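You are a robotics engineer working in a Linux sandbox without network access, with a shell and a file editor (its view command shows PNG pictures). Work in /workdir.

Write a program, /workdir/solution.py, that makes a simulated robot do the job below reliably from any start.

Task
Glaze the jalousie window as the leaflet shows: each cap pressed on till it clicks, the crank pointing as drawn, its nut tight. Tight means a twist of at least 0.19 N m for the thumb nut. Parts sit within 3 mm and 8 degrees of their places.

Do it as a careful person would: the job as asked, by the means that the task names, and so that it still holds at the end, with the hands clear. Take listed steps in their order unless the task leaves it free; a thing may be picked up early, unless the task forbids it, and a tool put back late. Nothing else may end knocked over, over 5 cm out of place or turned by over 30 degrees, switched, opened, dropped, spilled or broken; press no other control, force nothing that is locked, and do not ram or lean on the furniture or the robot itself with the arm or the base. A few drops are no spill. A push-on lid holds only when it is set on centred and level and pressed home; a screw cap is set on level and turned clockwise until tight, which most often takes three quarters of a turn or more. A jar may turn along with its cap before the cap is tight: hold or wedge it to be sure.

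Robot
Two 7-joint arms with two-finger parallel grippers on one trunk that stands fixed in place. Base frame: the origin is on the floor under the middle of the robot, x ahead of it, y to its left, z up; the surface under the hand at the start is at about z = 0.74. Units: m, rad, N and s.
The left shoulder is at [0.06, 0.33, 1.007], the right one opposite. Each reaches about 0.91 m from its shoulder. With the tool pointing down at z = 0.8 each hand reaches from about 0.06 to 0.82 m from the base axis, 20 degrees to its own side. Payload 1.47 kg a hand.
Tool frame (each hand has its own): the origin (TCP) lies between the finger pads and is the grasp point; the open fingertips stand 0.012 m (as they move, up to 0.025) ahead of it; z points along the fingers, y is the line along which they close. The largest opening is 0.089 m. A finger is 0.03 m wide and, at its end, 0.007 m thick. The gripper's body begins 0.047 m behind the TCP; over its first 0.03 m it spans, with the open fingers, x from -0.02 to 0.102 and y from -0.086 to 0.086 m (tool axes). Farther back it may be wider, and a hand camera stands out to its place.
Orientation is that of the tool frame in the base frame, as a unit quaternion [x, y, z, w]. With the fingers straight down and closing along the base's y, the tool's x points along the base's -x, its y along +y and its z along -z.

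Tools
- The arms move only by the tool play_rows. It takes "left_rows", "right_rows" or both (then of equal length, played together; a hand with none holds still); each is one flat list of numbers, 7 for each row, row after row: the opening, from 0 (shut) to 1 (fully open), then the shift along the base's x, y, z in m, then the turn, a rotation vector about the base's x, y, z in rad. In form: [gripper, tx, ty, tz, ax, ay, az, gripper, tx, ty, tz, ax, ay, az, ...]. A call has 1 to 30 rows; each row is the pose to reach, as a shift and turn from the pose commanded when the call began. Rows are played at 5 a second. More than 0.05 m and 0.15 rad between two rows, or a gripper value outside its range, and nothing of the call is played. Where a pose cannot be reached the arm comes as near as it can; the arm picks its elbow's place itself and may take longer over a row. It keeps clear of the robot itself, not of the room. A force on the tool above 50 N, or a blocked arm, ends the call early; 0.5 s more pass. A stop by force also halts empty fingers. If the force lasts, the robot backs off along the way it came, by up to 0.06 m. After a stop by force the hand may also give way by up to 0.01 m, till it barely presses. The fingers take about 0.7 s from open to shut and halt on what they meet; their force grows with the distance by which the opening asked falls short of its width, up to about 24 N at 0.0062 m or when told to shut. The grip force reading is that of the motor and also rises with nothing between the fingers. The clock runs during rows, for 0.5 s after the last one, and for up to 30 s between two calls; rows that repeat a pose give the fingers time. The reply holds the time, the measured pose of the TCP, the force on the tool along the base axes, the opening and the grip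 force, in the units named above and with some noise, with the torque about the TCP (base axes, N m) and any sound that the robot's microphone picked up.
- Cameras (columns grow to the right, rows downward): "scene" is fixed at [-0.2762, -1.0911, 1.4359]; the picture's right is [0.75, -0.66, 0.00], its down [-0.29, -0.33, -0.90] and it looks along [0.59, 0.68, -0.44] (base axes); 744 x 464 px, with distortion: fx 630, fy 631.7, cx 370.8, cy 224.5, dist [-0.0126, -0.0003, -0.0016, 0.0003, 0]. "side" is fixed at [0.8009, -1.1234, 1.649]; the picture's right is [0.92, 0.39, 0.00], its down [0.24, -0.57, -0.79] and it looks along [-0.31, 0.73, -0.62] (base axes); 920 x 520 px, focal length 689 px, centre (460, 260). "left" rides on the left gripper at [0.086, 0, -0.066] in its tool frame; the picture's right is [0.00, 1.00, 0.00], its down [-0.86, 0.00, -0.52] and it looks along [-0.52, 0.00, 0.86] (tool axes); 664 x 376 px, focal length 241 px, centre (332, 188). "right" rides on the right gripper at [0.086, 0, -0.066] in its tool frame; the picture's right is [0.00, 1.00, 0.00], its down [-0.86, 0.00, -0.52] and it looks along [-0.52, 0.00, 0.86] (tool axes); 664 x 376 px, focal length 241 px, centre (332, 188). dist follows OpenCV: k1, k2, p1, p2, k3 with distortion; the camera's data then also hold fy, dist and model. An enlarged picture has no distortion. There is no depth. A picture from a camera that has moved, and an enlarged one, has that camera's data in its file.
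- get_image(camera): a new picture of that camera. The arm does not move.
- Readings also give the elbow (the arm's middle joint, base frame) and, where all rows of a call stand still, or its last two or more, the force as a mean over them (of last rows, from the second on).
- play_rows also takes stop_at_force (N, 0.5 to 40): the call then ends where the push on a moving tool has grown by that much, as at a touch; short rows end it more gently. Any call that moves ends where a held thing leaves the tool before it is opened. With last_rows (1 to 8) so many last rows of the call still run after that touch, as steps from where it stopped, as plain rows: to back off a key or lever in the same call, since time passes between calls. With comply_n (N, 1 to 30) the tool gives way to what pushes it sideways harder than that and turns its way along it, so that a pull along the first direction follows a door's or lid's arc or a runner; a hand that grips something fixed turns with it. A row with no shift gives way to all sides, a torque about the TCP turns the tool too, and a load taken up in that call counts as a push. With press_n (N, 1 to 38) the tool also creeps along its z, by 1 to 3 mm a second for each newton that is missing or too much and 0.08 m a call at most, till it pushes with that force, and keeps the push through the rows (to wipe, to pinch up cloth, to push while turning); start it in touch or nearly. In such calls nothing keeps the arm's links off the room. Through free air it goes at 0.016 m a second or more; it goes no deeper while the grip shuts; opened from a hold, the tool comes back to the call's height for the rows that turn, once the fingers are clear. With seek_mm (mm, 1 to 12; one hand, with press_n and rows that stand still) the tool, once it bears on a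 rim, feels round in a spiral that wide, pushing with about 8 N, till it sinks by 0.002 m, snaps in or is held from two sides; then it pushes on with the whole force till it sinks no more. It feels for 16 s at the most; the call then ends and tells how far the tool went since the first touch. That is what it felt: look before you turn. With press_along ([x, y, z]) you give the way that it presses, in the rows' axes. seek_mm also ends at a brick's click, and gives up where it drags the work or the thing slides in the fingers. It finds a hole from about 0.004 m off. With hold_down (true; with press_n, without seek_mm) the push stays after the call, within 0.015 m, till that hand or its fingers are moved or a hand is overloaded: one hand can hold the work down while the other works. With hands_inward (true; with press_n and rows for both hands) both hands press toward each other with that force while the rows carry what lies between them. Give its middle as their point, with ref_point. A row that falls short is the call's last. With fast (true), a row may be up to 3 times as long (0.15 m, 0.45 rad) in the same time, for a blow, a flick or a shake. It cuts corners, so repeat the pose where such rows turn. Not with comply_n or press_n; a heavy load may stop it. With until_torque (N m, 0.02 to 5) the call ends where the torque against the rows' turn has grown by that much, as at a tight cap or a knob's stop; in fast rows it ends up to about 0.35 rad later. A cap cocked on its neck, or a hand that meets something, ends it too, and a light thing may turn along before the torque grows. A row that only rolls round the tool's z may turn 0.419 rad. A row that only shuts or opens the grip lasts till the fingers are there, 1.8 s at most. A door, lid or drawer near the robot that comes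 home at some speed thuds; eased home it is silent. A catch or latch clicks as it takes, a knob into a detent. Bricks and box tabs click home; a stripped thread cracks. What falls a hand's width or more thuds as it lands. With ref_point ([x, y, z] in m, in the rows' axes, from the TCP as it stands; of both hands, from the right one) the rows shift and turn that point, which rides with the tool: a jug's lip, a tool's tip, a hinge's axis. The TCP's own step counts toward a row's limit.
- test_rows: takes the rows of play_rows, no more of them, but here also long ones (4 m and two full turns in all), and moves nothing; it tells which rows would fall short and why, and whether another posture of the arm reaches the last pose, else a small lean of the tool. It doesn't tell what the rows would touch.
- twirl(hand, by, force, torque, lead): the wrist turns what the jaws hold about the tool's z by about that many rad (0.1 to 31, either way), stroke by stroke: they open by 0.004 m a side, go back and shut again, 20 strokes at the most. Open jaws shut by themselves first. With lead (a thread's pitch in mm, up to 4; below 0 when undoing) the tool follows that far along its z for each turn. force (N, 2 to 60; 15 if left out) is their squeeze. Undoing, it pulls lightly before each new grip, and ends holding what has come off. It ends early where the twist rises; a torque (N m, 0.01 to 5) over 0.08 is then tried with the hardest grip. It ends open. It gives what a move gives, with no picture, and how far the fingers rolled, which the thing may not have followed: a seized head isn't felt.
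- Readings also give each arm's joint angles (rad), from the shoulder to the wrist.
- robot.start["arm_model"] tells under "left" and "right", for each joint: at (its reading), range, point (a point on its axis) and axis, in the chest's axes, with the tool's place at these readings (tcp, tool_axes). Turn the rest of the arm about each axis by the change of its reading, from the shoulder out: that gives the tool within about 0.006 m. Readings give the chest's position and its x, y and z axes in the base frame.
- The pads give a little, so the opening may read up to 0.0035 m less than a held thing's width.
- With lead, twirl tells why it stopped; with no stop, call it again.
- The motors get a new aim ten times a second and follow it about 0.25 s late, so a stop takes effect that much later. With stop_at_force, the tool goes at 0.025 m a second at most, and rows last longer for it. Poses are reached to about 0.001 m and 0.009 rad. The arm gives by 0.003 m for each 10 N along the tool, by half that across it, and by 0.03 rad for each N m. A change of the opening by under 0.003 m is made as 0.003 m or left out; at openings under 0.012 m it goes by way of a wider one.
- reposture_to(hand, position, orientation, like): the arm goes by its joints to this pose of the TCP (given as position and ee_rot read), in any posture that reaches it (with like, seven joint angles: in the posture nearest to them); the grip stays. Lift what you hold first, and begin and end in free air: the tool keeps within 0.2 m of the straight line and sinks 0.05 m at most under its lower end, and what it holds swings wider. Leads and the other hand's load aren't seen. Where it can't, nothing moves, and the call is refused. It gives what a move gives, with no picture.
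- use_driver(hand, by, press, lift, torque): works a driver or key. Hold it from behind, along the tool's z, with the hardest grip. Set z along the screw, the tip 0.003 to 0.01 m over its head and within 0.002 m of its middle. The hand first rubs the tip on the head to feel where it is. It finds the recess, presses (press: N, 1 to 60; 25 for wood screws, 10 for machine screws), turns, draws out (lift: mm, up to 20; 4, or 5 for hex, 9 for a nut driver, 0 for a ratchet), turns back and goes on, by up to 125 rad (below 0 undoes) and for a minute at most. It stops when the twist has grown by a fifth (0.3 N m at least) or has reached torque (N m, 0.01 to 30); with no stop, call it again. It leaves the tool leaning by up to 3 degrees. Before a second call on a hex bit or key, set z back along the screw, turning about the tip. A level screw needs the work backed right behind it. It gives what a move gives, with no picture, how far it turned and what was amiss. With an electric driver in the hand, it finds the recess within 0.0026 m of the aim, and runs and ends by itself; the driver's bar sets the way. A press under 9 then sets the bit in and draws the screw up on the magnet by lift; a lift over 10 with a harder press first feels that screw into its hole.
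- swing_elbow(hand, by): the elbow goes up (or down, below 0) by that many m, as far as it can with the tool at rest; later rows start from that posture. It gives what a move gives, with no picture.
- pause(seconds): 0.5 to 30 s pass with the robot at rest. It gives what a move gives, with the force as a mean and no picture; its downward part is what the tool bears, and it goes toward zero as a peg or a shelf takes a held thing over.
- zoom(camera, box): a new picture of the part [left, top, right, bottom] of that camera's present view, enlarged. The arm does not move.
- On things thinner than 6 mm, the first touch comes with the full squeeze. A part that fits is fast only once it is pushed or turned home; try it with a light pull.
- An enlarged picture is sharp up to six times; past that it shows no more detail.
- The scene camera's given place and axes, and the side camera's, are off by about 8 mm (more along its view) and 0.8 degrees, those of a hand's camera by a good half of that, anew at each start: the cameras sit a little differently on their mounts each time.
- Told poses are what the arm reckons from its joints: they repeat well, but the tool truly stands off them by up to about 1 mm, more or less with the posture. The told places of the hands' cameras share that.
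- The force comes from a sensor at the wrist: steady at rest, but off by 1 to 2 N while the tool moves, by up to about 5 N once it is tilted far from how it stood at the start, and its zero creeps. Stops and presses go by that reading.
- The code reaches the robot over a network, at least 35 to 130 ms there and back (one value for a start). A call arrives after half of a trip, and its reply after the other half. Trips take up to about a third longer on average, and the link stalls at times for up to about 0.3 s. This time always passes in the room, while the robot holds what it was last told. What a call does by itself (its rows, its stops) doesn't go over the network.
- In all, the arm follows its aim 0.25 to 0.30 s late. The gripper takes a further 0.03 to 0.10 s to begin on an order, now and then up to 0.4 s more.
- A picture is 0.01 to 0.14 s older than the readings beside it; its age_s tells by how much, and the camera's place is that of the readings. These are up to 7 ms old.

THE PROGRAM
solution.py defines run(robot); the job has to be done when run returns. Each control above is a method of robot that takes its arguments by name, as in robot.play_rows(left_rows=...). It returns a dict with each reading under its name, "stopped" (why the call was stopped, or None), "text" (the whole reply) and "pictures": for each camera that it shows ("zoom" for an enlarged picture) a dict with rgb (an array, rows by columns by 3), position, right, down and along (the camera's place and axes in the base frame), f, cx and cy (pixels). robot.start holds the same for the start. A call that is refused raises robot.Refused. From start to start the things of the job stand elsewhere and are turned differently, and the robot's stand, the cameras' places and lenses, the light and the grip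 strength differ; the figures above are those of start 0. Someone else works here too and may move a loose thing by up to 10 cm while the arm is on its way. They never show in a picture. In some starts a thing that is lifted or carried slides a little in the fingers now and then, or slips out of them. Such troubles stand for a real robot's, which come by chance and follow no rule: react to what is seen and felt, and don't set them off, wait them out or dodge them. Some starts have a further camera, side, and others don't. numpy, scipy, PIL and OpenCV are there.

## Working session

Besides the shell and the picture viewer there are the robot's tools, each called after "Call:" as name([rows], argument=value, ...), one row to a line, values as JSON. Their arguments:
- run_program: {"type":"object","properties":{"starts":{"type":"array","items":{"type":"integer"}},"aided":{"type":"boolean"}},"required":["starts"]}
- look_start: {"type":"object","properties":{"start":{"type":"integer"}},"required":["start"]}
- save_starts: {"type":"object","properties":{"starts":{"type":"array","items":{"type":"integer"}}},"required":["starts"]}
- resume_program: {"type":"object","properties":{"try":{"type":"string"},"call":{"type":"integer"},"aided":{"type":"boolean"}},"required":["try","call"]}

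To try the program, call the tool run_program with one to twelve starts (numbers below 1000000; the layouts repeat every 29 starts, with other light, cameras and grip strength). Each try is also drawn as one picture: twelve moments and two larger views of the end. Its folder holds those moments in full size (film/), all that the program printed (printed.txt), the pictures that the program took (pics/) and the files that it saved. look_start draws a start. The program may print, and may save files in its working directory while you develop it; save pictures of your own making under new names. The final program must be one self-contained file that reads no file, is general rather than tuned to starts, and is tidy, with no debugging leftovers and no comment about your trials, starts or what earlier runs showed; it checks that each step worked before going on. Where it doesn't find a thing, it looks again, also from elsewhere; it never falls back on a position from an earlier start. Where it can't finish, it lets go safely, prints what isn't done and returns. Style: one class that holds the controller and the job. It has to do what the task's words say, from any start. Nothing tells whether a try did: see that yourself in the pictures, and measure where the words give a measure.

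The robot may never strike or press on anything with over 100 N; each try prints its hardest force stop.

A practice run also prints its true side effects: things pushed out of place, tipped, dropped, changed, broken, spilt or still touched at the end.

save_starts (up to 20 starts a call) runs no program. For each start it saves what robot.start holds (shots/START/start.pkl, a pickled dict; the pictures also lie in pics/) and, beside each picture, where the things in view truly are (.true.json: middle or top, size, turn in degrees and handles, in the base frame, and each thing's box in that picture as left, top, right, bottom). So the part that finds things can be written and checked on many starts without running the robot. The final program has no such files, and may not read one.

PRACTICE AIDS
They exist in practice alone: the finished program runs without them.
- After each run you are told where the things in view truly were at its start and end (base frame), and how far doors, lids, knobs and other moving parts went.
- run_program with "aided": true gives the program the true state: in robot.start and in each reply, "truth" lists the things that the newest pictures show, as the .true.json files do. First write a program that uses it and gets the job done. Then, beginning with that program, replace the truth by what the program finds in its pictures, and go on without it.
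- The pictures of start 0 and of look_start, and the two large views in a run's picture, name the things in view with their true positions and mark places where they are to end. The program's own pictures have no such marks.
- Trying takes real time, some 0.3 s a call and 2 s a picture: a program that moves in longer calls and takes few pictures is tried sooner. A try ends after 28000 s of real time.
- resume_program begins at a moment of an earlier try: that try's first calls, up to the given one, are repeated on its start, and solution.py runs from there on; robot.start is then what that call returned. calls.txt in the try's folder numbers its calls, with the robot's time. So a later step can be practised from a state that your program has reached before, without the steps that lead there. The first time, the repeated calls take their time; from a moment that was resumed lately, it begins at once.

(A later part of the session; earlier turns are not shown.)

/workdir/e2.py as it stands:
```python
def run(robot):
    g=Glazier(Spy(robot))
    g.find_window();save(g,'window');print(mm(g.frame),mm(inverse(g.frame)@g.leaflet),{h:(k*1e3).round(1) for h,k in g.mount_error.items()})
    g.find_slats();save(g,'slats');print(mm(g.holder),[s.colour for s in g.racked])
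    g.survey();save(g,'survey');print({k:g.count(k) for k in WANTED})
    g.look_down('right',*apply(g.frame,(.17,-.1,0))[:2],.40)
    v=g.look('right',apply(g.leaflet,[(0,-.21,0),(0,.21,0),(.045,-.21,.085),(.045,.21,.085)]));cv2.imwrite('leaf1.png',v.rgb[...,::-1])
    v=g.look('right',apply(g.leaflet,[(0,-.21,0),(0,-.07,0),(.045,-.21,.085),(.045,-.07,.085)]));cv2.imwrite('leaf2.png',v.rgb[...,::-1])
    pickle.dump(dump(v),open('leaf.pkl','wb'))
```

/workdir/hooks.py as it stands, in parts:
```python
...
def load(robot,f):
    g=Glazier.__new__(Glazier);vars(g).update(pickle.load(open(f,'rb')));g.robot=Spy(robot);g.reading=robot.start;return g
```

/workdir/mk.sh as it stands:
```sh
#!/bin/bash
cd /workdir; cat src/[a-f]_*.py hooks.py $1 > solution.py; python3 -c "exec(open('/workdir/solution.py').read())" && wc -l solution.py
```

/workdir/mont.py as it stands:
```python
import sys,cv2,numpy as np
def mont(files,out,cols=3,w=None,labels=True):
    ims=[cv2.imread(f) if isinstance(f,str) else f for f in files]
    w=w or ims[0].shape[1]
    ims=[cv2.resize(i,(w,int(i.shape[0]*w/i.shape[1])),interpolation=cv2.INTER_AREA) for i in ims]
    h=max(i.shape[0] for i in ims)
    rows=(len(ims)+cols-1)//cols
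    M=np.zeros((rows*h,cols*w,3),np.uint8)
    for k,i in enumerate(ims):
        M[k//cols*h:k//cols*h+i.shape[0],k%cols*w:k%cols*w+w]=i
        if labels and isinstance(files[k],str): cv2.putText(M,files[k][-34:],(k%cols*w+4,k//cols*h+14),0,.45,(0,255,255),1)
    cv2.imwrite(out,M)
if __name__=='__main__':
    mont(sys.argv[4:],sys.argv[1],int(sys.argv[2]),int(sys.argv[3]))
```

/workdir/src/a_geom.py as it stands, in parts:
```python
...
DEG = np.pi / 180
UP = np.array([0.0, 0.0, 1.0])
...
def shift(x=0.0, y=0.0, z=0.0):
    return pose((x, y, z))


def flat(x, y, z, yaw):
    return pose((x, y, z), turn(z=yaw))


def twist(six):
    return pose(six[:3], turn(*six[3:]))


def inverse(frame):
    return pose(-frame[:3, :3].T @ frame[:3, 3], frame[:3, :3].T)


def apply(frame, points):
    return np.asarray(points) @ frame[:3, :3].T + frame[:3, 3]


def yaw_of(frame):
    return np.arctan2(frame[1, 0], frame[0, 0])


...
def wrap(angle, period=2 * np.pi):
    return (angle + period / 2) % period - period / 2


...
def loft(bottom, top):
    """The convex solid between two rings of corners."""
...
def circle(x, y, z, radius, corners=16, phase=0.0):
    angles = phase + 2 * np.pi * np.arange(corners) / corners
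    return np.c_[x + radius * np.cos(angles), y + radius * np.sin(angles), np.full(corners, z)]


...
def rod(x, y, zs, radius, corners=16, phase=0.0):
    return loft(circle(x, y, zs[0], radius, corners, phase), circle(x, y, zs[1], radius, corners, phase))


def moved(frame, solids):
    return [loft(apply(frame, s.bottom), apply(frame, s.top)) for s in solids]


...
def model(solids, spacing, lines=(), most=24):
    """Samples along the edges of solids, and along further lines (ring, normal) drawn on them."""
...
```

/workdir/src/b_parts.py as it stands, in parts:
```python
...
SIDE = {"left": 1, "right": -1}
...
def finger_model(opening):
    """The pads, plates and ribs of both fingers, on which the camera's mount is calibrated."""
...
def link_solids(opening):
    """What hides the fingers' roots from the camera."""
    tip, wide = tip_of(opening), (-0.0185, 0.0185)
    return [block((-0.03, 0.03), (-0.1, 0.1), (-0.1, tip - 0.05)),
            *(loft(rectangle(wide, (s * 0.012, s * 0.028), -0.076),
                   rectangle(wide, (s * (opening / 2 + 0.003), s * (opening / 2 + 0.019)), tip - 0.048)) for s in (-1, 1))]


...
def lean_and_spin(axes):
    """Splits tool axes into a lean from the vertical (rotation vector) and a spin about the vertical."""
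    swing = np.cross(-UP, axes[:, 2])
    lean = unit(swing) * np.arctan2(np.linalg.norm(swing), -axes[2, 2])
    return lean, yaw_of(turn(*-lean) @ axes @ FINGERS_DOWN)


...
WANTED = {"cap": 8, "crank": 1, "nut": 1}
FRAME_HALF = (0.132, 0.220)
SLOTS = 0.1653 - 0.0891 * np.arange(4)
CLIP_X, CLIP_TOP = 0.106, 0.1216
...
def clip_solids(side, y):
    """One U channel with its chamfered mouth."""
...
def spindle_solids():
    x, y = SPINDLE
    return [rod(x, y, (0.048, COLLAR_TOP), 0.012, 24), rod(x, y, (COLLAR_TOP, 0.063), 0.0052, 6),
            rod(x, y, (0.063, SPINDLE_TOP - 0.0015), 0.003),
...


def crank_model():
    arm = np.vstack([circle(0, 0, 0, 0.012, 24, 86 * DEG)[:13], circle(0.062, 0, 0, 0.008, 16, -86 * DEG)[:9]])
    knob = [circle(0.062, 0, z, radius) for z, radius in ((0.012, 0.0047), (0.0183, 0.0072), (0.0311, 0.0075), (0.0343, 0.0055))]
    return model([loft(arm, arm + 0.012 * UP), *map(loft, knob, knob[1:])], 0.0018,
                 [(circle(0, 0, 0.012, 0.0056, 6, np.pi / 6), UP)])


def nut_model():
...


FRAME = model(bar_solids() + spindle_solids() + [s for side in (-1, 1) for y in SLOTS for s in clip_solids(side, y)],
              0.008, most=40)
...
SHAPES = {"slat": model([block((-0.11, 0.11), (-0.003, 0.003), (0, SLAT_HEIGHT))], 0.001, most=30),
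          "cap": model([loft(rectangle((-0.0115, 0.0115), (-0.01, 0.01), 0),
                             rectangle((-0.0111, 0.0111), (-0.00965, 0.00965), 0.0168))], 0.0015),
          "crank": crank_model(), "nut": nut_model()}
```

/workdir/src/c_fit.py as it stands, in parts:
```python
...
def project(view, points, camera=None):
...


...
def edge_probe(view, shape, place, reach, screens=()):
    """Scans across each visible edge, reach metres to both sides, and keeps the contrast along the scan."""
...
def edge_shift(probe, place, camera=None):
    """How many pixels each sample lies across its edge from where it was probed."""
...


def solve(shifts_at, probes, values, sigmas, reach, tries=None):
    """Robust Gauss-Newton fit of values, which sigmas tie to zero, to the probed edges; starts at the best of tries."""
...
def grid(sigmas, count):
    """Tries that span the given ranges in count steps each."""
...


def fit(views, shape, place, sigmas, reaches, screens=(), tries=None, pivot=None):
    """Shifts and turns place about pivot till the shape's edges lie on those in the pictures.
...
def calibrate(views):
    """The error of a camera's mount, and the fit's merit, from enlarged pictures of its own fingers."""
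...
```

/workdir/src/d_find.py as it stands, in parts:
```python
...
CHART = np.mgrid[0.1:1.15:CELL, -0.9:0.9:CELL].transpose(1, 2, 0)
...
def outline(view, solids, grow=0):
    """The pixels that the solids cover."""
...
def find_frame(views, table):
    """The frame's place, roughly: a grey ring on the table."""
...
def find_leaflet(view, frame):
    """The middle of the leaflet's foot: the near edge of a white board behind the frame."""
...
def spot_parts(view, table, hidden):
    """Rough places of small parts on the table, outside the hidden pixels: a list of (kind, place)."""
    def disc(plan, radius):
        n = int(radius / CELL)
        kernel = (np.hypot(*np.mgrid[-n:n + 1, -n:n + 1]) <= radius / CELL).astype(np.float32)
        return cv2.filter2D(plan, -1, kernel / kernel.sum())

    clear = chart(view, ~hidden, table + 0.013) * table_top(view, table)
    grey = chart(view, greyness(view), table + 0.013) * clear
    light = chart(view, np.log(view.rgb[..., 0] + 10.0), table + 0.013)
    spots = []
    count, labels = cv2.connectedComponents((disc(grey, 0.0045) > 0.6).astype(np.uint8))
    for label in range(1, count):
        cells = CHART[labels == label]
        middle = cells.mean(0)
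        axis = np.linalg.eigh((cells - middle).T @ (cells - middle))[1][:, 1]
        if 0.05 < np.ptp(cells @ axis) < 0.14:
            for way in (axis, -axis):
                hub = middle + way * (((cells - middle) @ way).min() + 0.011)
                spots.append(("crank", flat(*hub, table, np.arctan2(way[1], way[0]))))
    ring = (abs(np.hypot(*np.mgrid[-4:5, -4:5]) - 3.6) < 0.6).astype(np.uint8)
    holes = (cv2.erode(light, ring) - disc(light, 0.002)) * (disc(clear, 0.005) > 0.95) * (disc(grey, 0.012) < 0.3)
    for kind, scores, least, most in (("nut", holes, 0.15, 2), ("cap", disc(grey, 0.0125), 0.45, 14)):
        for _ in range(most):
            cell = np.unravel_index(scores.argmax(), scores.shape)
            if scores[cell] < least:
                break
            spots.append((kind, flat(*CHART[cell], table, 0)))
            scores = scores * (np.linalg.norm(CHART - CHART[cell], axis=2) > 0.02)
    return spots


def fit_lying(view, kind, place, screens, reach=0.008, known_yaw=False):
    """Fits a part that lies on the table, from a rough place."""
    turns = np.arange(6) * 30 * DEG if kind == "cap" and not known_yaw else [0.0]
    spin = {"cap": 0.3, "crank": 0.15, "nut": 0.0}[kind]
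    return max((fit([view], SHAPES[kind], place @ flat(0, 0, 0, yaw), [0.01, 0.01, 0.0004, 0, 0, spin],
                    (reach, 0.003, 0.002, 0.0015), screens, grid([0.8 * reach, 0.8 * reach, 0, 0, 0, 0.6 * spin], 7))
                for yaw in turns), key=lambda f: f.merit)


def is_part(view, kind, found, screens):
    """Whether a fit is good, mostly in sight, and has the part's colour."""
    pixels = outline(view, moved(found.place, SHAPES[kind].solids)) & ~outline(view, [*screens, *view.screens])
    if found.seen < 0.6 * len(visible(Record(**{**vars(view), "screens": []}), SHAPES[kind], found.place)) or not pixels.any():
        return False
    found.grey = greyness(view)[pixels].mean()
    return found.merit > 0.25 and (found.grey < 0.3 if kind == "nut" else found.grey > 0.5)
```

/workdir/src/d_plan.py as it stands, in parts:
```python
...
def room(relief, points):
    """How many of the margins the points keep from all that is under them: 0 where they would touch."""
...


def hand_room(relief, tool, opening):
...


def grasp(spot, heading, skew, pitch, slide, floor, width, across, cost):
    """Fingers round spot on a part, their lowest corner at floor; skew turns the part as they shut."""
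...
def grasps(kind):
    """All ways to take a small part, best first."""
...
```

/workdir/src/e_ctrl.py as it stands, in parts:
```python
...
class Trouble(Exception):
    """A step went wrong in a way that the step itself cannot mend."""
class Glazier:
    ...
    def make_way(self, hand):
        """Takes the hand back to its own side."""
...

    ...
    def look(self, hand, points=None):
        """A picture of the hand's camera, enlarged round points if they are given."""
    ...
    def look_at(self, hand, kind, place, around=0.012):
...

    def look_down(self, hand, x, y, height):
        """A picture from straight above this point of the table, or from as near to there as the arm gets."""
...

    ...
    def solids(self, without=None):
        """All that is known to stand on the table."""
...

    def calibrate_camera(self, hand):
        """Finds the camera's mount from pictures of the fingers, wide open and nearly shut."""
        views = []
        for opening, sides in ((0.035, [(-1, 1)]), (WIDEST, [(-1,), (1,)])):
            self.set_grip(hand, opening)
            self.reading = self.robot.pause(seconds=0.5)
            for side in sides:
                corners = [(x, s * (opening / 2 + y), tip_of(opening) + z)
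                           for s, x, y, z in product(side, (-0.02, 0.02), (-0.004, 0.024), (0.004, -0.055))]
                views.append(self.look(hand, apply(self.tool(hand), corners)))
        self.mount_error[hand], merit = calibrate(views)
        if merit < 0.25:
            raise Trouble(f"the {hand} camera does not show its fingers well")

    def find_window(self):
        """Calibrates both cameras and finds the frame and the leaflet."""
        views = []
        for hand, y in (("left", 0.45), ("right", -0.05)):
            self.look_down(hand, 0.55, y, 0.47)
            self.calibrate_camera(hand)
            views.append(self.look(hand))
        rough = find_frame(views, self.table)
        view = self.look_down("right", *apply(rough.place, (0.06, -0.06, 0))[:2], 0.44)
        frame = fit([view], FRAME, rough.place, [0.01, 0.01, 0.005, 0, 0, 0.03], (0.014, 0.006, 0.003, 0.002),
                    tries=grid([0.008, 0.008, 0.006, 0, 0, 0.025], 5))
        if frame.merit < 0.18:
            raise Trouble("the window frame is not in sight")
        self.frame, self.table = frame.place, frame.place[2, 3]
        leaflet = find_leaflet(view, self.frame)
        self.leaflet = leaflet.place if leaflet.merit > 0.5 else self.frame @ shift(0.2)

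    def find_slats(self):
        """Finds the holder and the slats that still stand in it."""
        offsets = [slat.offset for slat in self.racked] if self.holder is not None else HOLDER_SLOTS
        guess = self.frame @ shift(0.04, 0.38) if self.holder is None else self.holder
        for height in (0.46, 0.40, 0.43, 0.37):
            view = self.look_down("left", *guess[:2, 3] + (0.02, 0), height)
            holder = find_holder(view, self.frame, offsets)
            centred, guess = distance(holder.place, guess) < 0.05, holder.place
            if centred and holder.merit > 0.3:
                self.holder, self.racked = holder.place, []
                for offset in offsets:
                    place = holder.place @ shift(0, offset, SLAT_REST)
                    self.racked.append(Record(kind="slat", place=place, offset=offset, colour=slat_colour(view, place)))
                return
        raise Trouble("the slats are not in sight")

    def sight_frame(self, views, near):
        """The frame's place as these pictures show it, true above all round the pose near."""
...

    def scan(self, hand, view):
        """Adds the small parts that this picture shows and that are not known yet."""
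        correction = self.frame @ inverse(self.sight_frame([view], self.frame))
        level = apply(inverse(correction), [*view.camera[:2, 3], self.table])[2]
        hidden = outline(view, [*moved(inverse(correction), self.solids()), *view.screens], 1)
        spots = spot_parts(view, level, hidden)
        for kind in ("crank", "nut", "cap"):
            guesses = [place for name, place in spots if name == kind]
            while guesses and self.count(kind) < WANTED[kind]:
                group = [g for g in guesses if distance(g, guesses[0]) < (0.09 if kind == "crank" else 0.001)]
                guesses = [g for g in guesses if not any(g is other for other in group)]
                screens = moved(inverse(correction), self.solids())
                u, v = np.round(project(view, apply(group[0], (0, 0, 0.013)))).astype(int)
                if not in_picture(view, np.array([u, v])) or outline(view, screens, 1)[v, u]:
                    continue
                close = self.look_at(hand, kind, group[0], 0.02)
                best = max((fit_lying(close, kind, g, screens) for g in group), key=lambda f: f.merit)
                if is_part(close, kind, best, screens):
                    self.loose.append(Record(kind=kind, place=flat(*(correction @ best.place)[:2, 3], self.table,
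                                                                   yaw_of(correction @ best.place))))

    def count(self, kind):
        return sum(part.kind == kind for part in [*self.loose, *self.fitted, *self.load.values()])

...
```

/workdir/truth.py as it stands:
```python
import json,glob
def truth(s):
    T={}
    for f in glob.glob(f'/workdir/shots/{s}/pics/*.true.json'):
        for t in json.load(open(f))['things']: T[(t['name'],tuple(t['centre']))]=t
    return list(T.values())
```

Call:
run_program(starts=[0,4], aided=true)

```text
start 0: the program ran to its end; ended at 42 s after 46 calls; force stops 0; side effects: none; picture: runs/008_start0/film.png
truly, at the start (base frame, m): green slat middle [0.49, 0.353, 0.798], turned -105.0 degrees; green slat middle [0.47, 0.276, 0.798], turned -105.0 degrees; frosted slat middle [0.501, 0.392, 0.798], turned -105.0 degrees; frosted slat middle [0.48, 0.315, 0.798], turned -105.0 degrees; window crank middle [0.346, -0.29, 0.757], turned -8.0 degrees; clip cap middle [0.43, -0.058, 0.748], turned -169.0 degrees; clip cap middle [0.469, 0.018, 0.748], turned 69.0 degrees; clip cap middle [0.664, -0.385, 0.748], turned 147.0 degrees; clip cap middle [0.573, -0.29, 0.748], turned 19.0 degrees; clip cap middle [0.378, -0.396, 0.748], turned -85.0 degrees; clip cap middle [0.525, -0.263, 0.748], turned -26.0 degrees; clip cap middle [0.518, -0.022, 0.748], turned -7.0 degrees; clip cap middle [0.642, -0.029, 0.748], turned -114.0 degrees; thumb nut middle [0.545, -0.528, 0.747], turned -17.0 degrees; slat holder middle [0.485, 0.334, 0.76], turned -105.0 degrees
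truly, at the end (base frame, m): green slat middle [0.49, 0.353, 0.798], turned -105.0 degrees; green slat middle [0.47, 0.276, 0.798], turned -105.0 degrees; frosted slat middle [0.501, 0.392, 0.798], turned -105.0 degrees; frosted slat middle [0.48, 0.315, 0.798], turned -105.0 degrees; window crank middle [0.346, -0.29, 0.757], turned -8.0 degrees; clip cap middle [0.43, -0.058, 0.748], turned -169.0 degrees; clip cap middle [0.469, 0.018, 0.748], turned 69.0 degrees; clip cap middle [0.664, -0.385, 0.748], turned 147.0 degrees; clip cap middle [0.573, -0.29, 0.748], turned 19.0 degrees; clip cap middle [0.378, -0.396, 0.748], turned -85.0 degrees; clip cap middle [0.525, -0.263, 0.748], turned -26.0 degrees; clip cap middle [0.518, -0.022, 0.748], turned -7.0 degrees; clip cap middle [0.642, -0.029, 0.748], turned -114.0 degrees; thumb nut middle [0.545, -0.528, 0.747], turned -17.0 degrees; leaflet middle [0.783, 0.003, 0.873], turned -94.0 degrees; slat holder middle [0.485, 0.334, 0.76], turned -105.0 degrees
== window: call 24 t=25 real=41
[466.1  -4.4 739.1   0.   -0.    0.2] [223.9  11.6  -0.   -0.    0.   -3.5] {'left': array([ 2.8,  1.1,  4.8,  6. , -1.9, -1.6]), 'right': array([-2.8,  0.2, -8.6,  1.3, -4.1,  2.4])}
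== slats: call 26 t=27 real=45
[483.1 332.4 739.2  -0.   -0.  -14.8] ['green', 'frosted', 'green', 'frosted']
   part#1 nut True m0.46 g0.00 n58 [ 547.1 -529.7  737.9   -0. ]
   part#2 cap True m0.59 g0.75 n119 [ 667.3 -386.6  738.    56.8]
   part#3 cap True m0.55 g0.60 n119 [ 380.  -396.6  738.     5.6]
   part#4 cap True m0.57 g0.90 n119 [469.7  20.1 737.9 159. ]
   part#5 cap True m0.52 g0.80 n119 [ 575.9 -289.9  737.9  110.2]
   part#6 cap True m0.61 g0.65 n119 [ 527.4 -263.1  738.    64.4]
   part#7 cap True m0.56 g0.75 n119 [644.6 -27.9 738.  -23.3]
   part#8 cap True m0.54 g0.91 n94 [431.6 -56.2 737.9 100.9]
   part#9 cap True m0.48 g0.91 n119 [519.5 -20.7 737.9  84. ]
   part#10 crank True m0.59 g0.77 n185 [ 318.  -285.3  738.7   -7.6]
== survey: call 42 t=38 real=68
{'cap': 8, 'crank': 1, 'nut': 1}

start 4: the program ran to its end; ended at 45 s after 49 calls; force stops 0; side effects: none; picture: runs/008_start4/film.png
truly, at the start (base frame, m): green slat middle [0.66, 0.47, 0.798], turned -93.0 degrees; green slat middle [0.656, 0.39, 0.798], turned -93.0 degrees; frosted slat middle [0.661, 0.51, 0.798], turned -93.0 degrees; frosted slat middle [0.658, 0.43, 0.798], turned -93.0 degrees; window crank middle [0.611, 0.045, 0.757], turned 28.0 degrees; clip cap middle [0.508, -0.305, 0.748], turned 171.0 degrees; clip cap middle [0.463, -0.381, 0.748], turned 136.0 degrees; clip cap middle [0.606, -0.18, 0.748], turned -83.0 degrees; clip cap middle [0.552, -0.081, 0.748], turned -101.0 degrees; clip cap middle [0.558, -0.239, 0.748], turned 145.0 degrees; clip cap middle [0.482, -0.172, 0.748], turned 81.0 degrees; clip cap middle [0.677, -0.358, 0.748], turned 73.0 degrees; clip cap middle [0.567, -0.468, 0.748], turned 87.0 degrees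; thumb nut middle [0.666, -0.079, 0.747], turned 85.0 degrees
truly, at the end (base frame, m): green slat middle [0.66, 0.47, 0.798], turned -93.0 degrees; green slat middle [0.656, 0.39, 0.798], turned -93.0 degrees; frosted slat middle [0.661, 0.51, 0.798], turned -93.0 degrees; frosted slat middle [0.658, 0.43, 0.798], turned -93.0 degrees; window crank middle [0.611, 0.045, 0.757], turned 28.0 degrees; clip cap middle [0.508, -0.305, 0.748], turned 171.0 degrees; clip cap middle [0.463, -0.381, 0.748], turned 136.0 degrees; clip cap middle [0.606, -0.18, 0.748], turned -83.0 degrees; clip cap middle [0.552, -0.081, 0.748], turned -101.0 degrees; clip cap middle [0.558, -0.239, 0.748], turned 145.0 degrees; clip cap middle [0.482, -0.172, 0.748], turned 81.0 degrees; clip cap middle [0.677, -0.358, 0.748], turned 73.0 degrees; clip cap middle [0.567, -0.468, 0.748], turned 87.0 degrees; thumb nut middle [0.666, -0.079, 0.747], turned 85.0 degrees; leaflet middle [0.915, 0.139, 0.873], turned -95.0 degrees; slat holder middle [0.659, 0.45, 0.76], turned -93.0 degrees
== window: call 24 t=27 real=41
[567.7  94.7 738.4  -0.   -0.    0.2] [258.5  60.4  -0.   -0.    0.   -5. ] {'left': array([-3.8,  0.6,  2. ,  2. ,  5.2, -0.8]), 'right': array([ 0.4,  1.2,  8.4,  1.7, -1.5, -4. ])}
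== slats: call 28 t=31 real=49
[659.9 450.5 738.6   0.   -0.   -2.5] ['green', 'frosted', 'green', 'frosted']
   part#1 crank True m0.49 g0.93 n176 [587.4  30.4 740.1  28.5]
   part#2 nut True m0.43 g0.00 n44 [668.3 -79.3 740.1  -0. ]
   part#3 cap True m0.51 g0.79 n119 [554.  -81.1 740.1 170.1]
   part#4 cap False m0.60 g0.47 n119 [ 464.8 -381.9  740.    45.8]
   part#5 cap True m0.69 g0.57 n119 [ 560.5 -240.3  740.    55. ]
   part#6 cap True m0.61 g0.58 n119 [ 679.6 -361.   740.1  -17.6]
   part#7 cap True m0.56 g0.66 n119 [ 509.4 -306.3  740.    80.3]
   part#8 cap True m0.56 g0.67 n119 [ 608.2 -181.1  740.1    7.2]
   part#9 cap True m0.56 g0.70 n119 [ 463.8 -381.3  738.4   45.4]
   part#10 cap True m0.47 g0.73 n119 [ 568.3 -469.5  738.3   -3.7]
   part#11 cap True m0.57 g0.65 n113 [ 482.8 -172.3  738.4   -9. ]
== survey: call 45 t=41 real=74
{'cap': 8, 'crank': 1, 'nut': 1}
```

```bash
cd /workdir; python3 - <<'EOF'
s=open('src/c_fit.py').read()
s=s[:s.index('def calibrate')]+'''def calibrate(finger_views, frame_views=(), frame=np.eye(4), mount_error=None):
    """The error of a camera's mount and the frame's place, from pictures of its own fingers and of the frame."""
    views, values = [*finger_views, *frame_views], np.zeros(12 + 6 * len(frame_views))
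    sigmas = [0.005, 0.005, 0.008, 0.01, 0.01, 0.01, 0.005, 0.005, 0.002, 0, 0, 0.02,
              *[0.0005, 0.0005, 0.0005, 0.001, 0.001, 0.001] * len(frame_views)]
    reaches, tries = (0.008, 0.003, 0.002, 0.001), grid([0.007, 0.007, 0.016] + [0] * 9, 13)
    if mount_error is not None:
        values[:6], reaches, tries = mount_error, (0.003, 0.002, 0.0012, 0.001), None

    def arranged(x):
        """For each picture, the place of what it shows and that of the camera."""
        return ([(v.tool, v.told @ twist(x[:6])) for v in finger_views]
                + [(frame @ twist(x[6:12]), v.told @ twist(x[:6]) @ twist(slack))
                   for v, slack in zip(frame_views, x[12:].reshape(-1, 6))])

    for view in finger_views:
        view.screens = moved(view.tool, link_solids(view.opening))
    shapes = [(finger_model(v.opening), 1) for v in finger_views] + [(FRAME, 2.5)] * len(frame_views)
    for reach in reaches:
        probes = []
        for view, (shape, factor), (place, view.camera) in zip(views, shapes, arranged(values)):
            probes.append(edge_probe(view, shape, place, factor * reach))
        values, merit = solve(lambda x: [edge_shift(p, *a) for p, a in zip(probes, arranged(x)) if p],
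                              [p for p in probes if p], values, sigmas, reach, tries)
        tries = None
    return Record(mount_error=values[:6], frame=frame @ twist(values[6:12]), merit=merit)
'''
open('src/c_fit.py','w').write(s)
s=open('src/e_ctrl.py').read()
s=s.replace('''        self.mount_error[hand], merit = calibrate(views)
        if merit < 0.25:
            raise Trouble(f"the {hand} camera does not show its fingers well")
''','''        result = calibrate(views)
        if result.merit < 0.25:
            raise Trouble(f"the {hand} camera does not show its fingers well")
        self.mount_error[hand] = result.mount_error
        return views
''')
a=s.index('    def find_window');b=s.index('    def find_slats')
s=s[:a]+'''    def find_window(self):
        """Calibrates both cameras and finds the frame and the leaflet."""
        fingers, wide = {}, {}
        for hand, y in (("left", 0.45), ("right", -0.05)):
            self.look_down(hand, 0.55, y, 0.47)
            fingers[hand], wide[hand] = self.calibrate_camera(hand), self.look(hand)
        frame = find_frame(list(wide.values()), self.table).place
        for hand, x, y in (("left", 0.02, 0.24), ("right", 0.06, -0.1)):
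            view = self.look_down(hand, *apply(frame, (x, y, 0))[:2], 0.42)
            found = fit([view], FRAME, frame, [0.01, 0.01, 0.005, 0, 0, 0.03], (0.014, 0.006, 0.003),
                        tries=grid([0.008, 0.008, 0.006, 0, 0, 0.025], 5))
            if found.merit < 0.18:
                raise Trouble("the window frame is not in sight")
            result = calibrate(fingers[hand], [wide[hand], view], found.place, self.mount_error[hand])
            self.mount_error[hand], frame = result.mount_error, result.frame
            if hand == "left":
                self.make_way(hand)
        self.frame, self.table = frame, frame[2, 3]
        leaflet = find_leaflet(view, frame)
        self.leaflet = leaflet.place if leaflet.merit > 0.5 else frame @ shift(0.2)

'''+s[b:]
a=s.index('    def scan');b=s.index('    def count')
s=s[:a]+'''    def scan(self, hand, view):
        """Adds the small parts that this picture shows and that are not known yet."""
        correction = self.frame @ inverse(self.sight_frame([view], self.frame))
        view.camera = correction @ view.camera
        spots = spot_parts(view, self.table, outline(view, [*self.solids(), *view.screens], 1))
        for kind, guesses in spots:
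            screens = self.solids()
            u, v = np.round(project(view, apply(guesses[0], (0, 0, 0.013)))).astype(int)
            if self.count(kind) < WANTED[kind] and not outline(view, screens, 1)[v, u]:
                close = self.look_at(hand, kind, guesses[0], 0.02)
                close.camera = correction @ close.camera
                best = max((fit_lying(close, kind, guess, screens) for guess in guesses), key=lambda f: f.merit)
                if is_part(close, kind, best, screens):
                    self.loose.append(Record(kind=kind, place=flat(*best.place[:2, 3], self.table, yaw_of(best.place))))

'''+s[b:]
open('src/e_ctrl.py','w').write(s)
s=open('src/d_find.py').read()
s=s.replace('''            for way in (axis, -axis):
                hub = middle + way * (((cells - middle) @ way).min() + 0.011)
                spots.append(("crank", flat(*hub, table, np.arctan2(way[1], way[0]))))
''','''            spots.append(("crank", [flat(*middle + way * (((cells - middle) @ way).min() + 0.011), table,
                                         np.arctan2(way[1], way[0])) for way in (axis, -axis)]))
''')
s=s.replace("spots.append((kind, flat(*CHART[cell], table, 0)))","spots.append((kind, [flat(*CHART[cell], table, k * 30 * DEG) for k in range(6 if kind == \"cap\" else 1)]))")
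s=s.replace("a list of (kind, place)","a list of (kind, places to try)")
a=s.index('def fit_lying');b=s.index('def is_part')
s=s[:a]+'''def fit_lying(view, kind, place, screens, reach=0.008):
    """Fits a part that lies on the table, from a rough place."""
    spin = {"cap": 0.3, "crank": 0.15, "nut": 0.0}[kind]
    return fit([view], SHAPES[kind], place, [0.01, 0.01, 0.0004, 0, 0, spin], (reach, 0.003, 0.002, 0.0012), screens,
               grid([0.8 * reach, 0.8 * reach, 0, 0, 0, 0.6 * spin], 7))


'''+s[b:]
s=s.replace('found.merit > 0.25 and (found.grey < 0.3 if kind == "nut" else found.grey > 0.5)','found.merit > 0.27 and (found.grey < 0.2 if kind == "nut" else found.grey > 0.3)')
open('src/d_find.py','w').write(s)
EOF
rm -f v/a.png; python3 mont.py v/a.png 2 664 runs/008_start0/leaf1.png runs/008_start0/leaf2.png runs/008_start4/leaf1.png runs/008_start4/leaf2.png runs/008_start4/fit/00[1247].jpg; ./mk.sh e2.py
```

```text
971 solution.py
```

View /workdir/v/a.png

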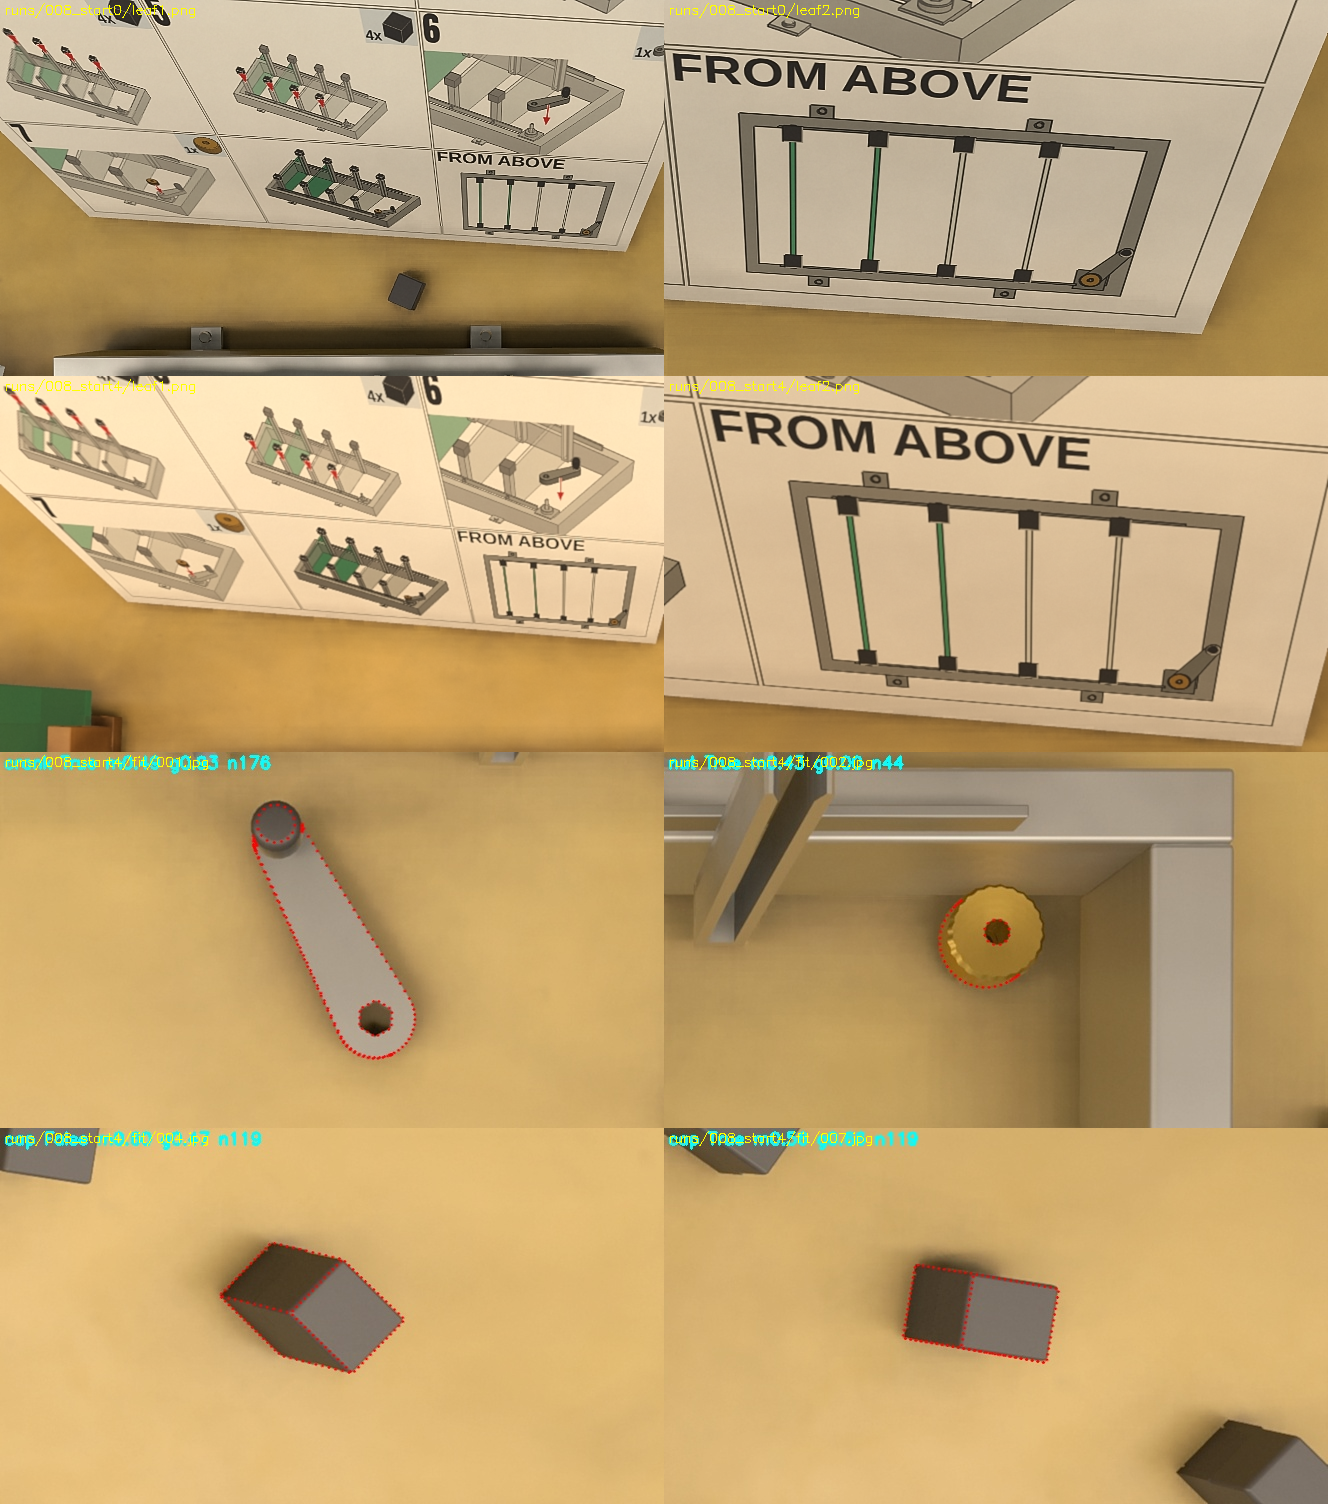

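```bash
cd /workdir; python3 - <<'EOF'
s=open('src/b_parts.py').read()
a=s.index('def crank_model');b=s.index('FRAME = model')
s=s[:a]+'''def crank_model():
    arm = np.vstack([circle(0, 0, 0, 0.012, 24, 86 * DEG)[:13], circle(0.062, 0, 0, 0.008, 16, -86 * DEG)[:9]])
    knob = [rod(0.062, 0, (0.012, 0.0178), 0.0055), rod(0.062, 0, (0.018, 0.0325), 0.0074)]
    return model([loft(arm, arm + 0.012 * UP), *knob], 0.0018, [(circle(0, 0, 0.012, 0.0056, 6, np.pi / 6), UP)])


'''+s[b:]
s=s.replace('''"nut": nut_model()}''','''
          "nut": model([rod(0, 0, (0.005, 0.0132), 0.0124, 24)], 0.0018, [(circle(0, 0, 0.0138, 0.0034, 12), UP)])}''').replace('crank_model(), \n','crank_model(),\n')
s+='''CLIPS = {side: model(clip_solids(side, 0), 0.001, most=16) for side in (-1, 1)}
STEM = model(spindle_solids(), 0.001)

# The leaflet: the slats' colours from the left, the far caps before the near ones, and where the crank points.
SLAT_COLOURS = ("green", "green", "frosted", "frosted")
CAP_SIDES = (1, -1)
CRANK_YAW = -30 * DEG
SLAT_SEAT, CAP_SEAT = 0.007, 0.108
'''
open('src/b_parts.py','w').write(s)
EOF
cat > src/f_job.py <<'EOF'

    # ------------------------------------------------------------ planning

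    def seat_room(self, hand, held, width, seats, relief):
        """Of these places for a held part, the one that leaves the hand most room, and that room."""
        tools = [seat @ inverse(held) for seat in seats]
        rooms = [hand_room(relief, tool, width + 0.008) if self.reaches(hand, tool) else 0 for tool in tools]
        return seats[int(np.argmax(rooms))], max(rooms)

    def plan_grasp(self, hand, part, relief, suits=lambda g: True, limit=np.inf):
        """The best grasp, cheaper than limit, that the hand reaches, has room for, and that suits what follows."""
        best = None
        if np.linalg.norm(part.place[:3, 3] - self.shoulder[hand]) > 0.97:
            return None
        for g in grasps(part.kind):
            if g.cost >= limit:
                break
            tool = part.place @ g.tool
            if not (self.reaches(hand, tool) and suits(g)):
                continue
            for gap, penalty in ((0.007, 0), (0.004, 1), (0.0025, 3)):
                cost = g.cost + penalty + (np.inf, 9, 3, 0.7, 0)[hand_room(relief, tool, g.across + 2 * gap)]
                if cost < limit:
                    best, limit = Record(hand=hand, part=part, grasp=g, opening=g.across + 2 * gap, cost=cost), cost
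        return best

    def suiting(self, hand, kind, seats, relief):
        """A test of whether a grasp lets the hand put the part on one of the seats."""
        known = {}

        def suits(g):
            if kind == "nut" and (g.pitch or g.slide) or g.pitch > 45 * DEG or abs(g.slide) > 0.005 or g.width < 0.018:
                return False
            key = g.held.round(4).tobytes()
            if key not in known:
                known[key] = self.seat_room(hand, g.held, g.width, seats, relief)[1] >= 2
            return known[key]
        return suits

    def plan_direct(self, parts, seats):
        """The best way to take one of the parts so that it can go straight to one of the seats, or None."""
        best = None
        for part in parts:
            relief = self.relief(part)
            for hand in ("right", "left"):
                best = self.plan_grasp(hand, part, relief, self.suiting(hand, part.kind, seats, relief),
                                       np.inf if best is None else best.cost - 0.3) or best
        return best

    def plan_any(self, parts):
        plans = [self.plan_grasp(hand, part, self.relief(part)) for part in parts for hand in SIDE]
        return min(filter(None, plans), key=lambda p: p.cost + (p.hand == "left"), default=None)

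    def free_place(self, hand, part, seats=None):
        """A place on the open table where the hand can set its part down and, with seats, take it up for them."""
        relief = self.relief()
        size = 0.042 if part.kind == "crank" else 0.014
        patch = grid([1, 1, 0], 9) * (size + 0.022)
        patch = patch[np.linalg.norm(patch, axis=1) <= size + 0.0221] + 0.002 * UP
        spots = sorted(product(np.arange(-0.13, 0.2, 0.015), np.arange(-0.55, -0.25, 0.015)),
                       key=lambda s: np.hypot(s[0] + 0.04, s[1] + 0.2))
        for x, y in spots:
            middle = self.frame @ shift(x, y)
            if x - size < -0.15 or room(relief, apply(middle, patch)) == 0:
                continue
            for yaw in np.array([0, 180, 30, -150, -30, 150, 60, -120, 90, -90, -60, 120]) * DEG:
                place = middle @ flat(0, 0, 0, yaw) @ shift(-0.029 * (part.kind == "crank"))
                if self.seat_room(hand, part.held, part.width, [place], relief)[1] >= 3:
                    there = Record(kind=part.kind, place=place)
                    if seats is None or any(self.plan_grasp(h, there, relief, self.suiting(h, part.kind, seats, relief), 3.5)
                                            for h in SIDE):
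                        return place
        raise Trouble(f"there is no free place for the {part.kind}")
EOF
cat > t5.py <<'EOF'
import glob,pickle,time,sys
for f in sorted(glob.glob('/workdir/src/[a-f]_*.py')): pass
exec(''.join(open(f).read() for f in sorted(glob.glob('/workdir/src/[a-f]_*.py'))))
from truth import truth
np.set_printoptions(precision=3,suppress=True,linewidth=200)
K=pickle.load(open('K.pkl','rb'))
NAME={'clip cap':'cap','thumb nut':'nut','window crank':'crank'}
LF={0:(.2229,.0142,-3.5),1:(.283,-.021,2.9),4:(.2566,.055,-5),7:(.279,.016,8.5),11:(.279,-.068,2.6),14:(.239,.035,2.6)}
def desc(p):
    if p is None: return 'NONE'
    g=p.grasp;T=p.part.place@g.tool;return f"{p.hand} cost {p.cost:.1f} pitch {g.pitch/DEG:.0f} slide {g.slide*1e3:.0f} w {g.width*1e3:.0f} across {g.across*1e3:.0f} open {p.opening*1e3:.0f} head {wrap(lean_and_spin(T[:3,:3])[1]+np.pi)/DEG:.0f}"
if __name__=='__main__':
  for s in K:
    st=pickle.load(open(f'shots/{s}/start.pkl','rb'));g=Glazier(Record(start=st));F=K[s][1].copy();F[2,3]=.74;g.frame=F;g.leaflet=F@flat(LF[s][0],LF[s][1],0,LF[s][2]*DEG)
    for t in truth(s):
        if t['name'] in NAME:
            k=NAME[t['name']];g.loose.append(Record(kind=k,place=flat(*t['centre'][:2],.74,(t['yaw']+(90 if k=='cap' else 0))*DEG)@shift(-.028*(k=='crank'))))
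    print('layout',s)
    for p in g.loose:
        t0=time.time();pl=g.plan_any([p])
        if pl is None or pl.cost>1.5: print('  ',p.kind,(inverse(F)@p.place)[:2,3],desc(pl),round(time.time()-t0,2))
    g.fitted=[Record(kind='slat',place=F@shift(0,y,SLAT_SEAT)) for y in SLOTS]
    g.loose=[p for p in g.loose if (abs((inverse(F)@p.place)[:2,3])>FRAME_HALF).any()]
    o=[];t0=time.time()
    for side in CAP_SIDES:
        for y in SLOTS:
            seat=F@shift(side*CLIP_X,y,CAP_SEAT);pl=g.plan_direct([p for p in g.loose if p.kind=='cap'],[seat,seat@flat(0,0,0,np.pi)])
            o.append('-' if pl is None else f'{pl.hand[0]}{pl.grasp.pitch/DEG:.0f}/{pl.grasp.width*1e3:.0f}/{pl.cost:.1f}')
    print('   clips',o,round(time.time()-t0,1))
EOF
python3 t5.py
```

```text
layout 0
   cap [ 0.053 -0.018] right cost 1.7 pitch 20 slide 0 w 20 across 24 open 38 head 71 0.08
   clips ['r20/20/0.0', 'r20/20/0.0', 'r20/20/0.0', 'r20/20/0.0', 'r20/20/0.0', 'r20/20/0.0', 'r20/20/0.0', 'r20/20/0.0'] 0.4
layout 1
   cap [ 0.091 -0.067] right cost 3.5 pitch 40 slide -8 w 20 across 20 open 34 head -20 0.31
   cap [ 0.153 -0.15 ] left cost 1.7 pitch 10 slide -4 w 20 across 20 open 34 head -179 0.13
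   clips ['l20/20/0.0', 'r20/20/0.0', 'r20/20/0.0', 'r20/20/0.0', 'r20/20/0.0', 'r20/20/0.0', 'r20/20/0.0', 'r20/20/0.0'] 0.5
layout 4
   cap [-0.013 -0.176] right cost 1.7 pitch 20 slide -4 w 23 across 23 open 37 head -101 0.08
   nut [ 0.101 -0.174] right cost 15.9 pitch 40 slide -8 w 25 across 25 open 30 head -20 0.46
   clips ['l30/20/0.5', 'r30/20/0.5', 'r20/20/0.0', 'r20/20/0.0', 'r20/20/0.0', 'r20/20/0.0', 'r20/20/0.0', 'r20/20/0.0'] 0.5
layout 7
   cap [ 0.15  -0.223] right cost 2.8 pitch 0 slide 4 w 23 across 23 open 37 head -10 0.18
   clips ['r20/20/0.0', 'r20/20/0.0', 'r20/20/0.0', 'r20/20/0.0', 'r20/20/0.0', 'r20/20/0.0', 'r20/20/0.0', 'r20/20/0.0'] 0.6
layout 11
   cap [ 0.159 -0.189] right cost 4.0 pitch 10 slide 8 w 20 across 24 open 38 head -8 0.13
   cap [ 0.198 -0.048] right cost 3.6 pitch 20 slide 0 w 20 across 29 open 43 head 36 0.08
   cap [ 0.079 -0.172] right cost 6.8 pitch 50 slide -4 w 20 across 28 open 42 head -49 0.41
   cap [ 0.027 -0.236] right cost 3.3 pitch 30 slide -4 w 23 across 27 open 41 head 90 0.18
   clips ['r30/20/0.5', 'r20/20/0.0', 'r20/20/0.0', 'r20/20/0.0', 'r20/20/0.0', 'r20/20/0.0', 'r20/20/0.0', 'r20/20/0.0'] 0.4
layout 14
   nut [-0.012 -0.185] right cost 4.0 pitch 30 slide -8 w 25 across 25 open 39 head -95 0.47
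   clips ['l20/20/0.0', 'l20/20/0.0', 'r20/20/0.0', 'r20/20/0.0', 'r20/20/0.0', 'r20/20/0.0', 'r20/20/0.0', 'r20/20/0.0'] 0.6
```

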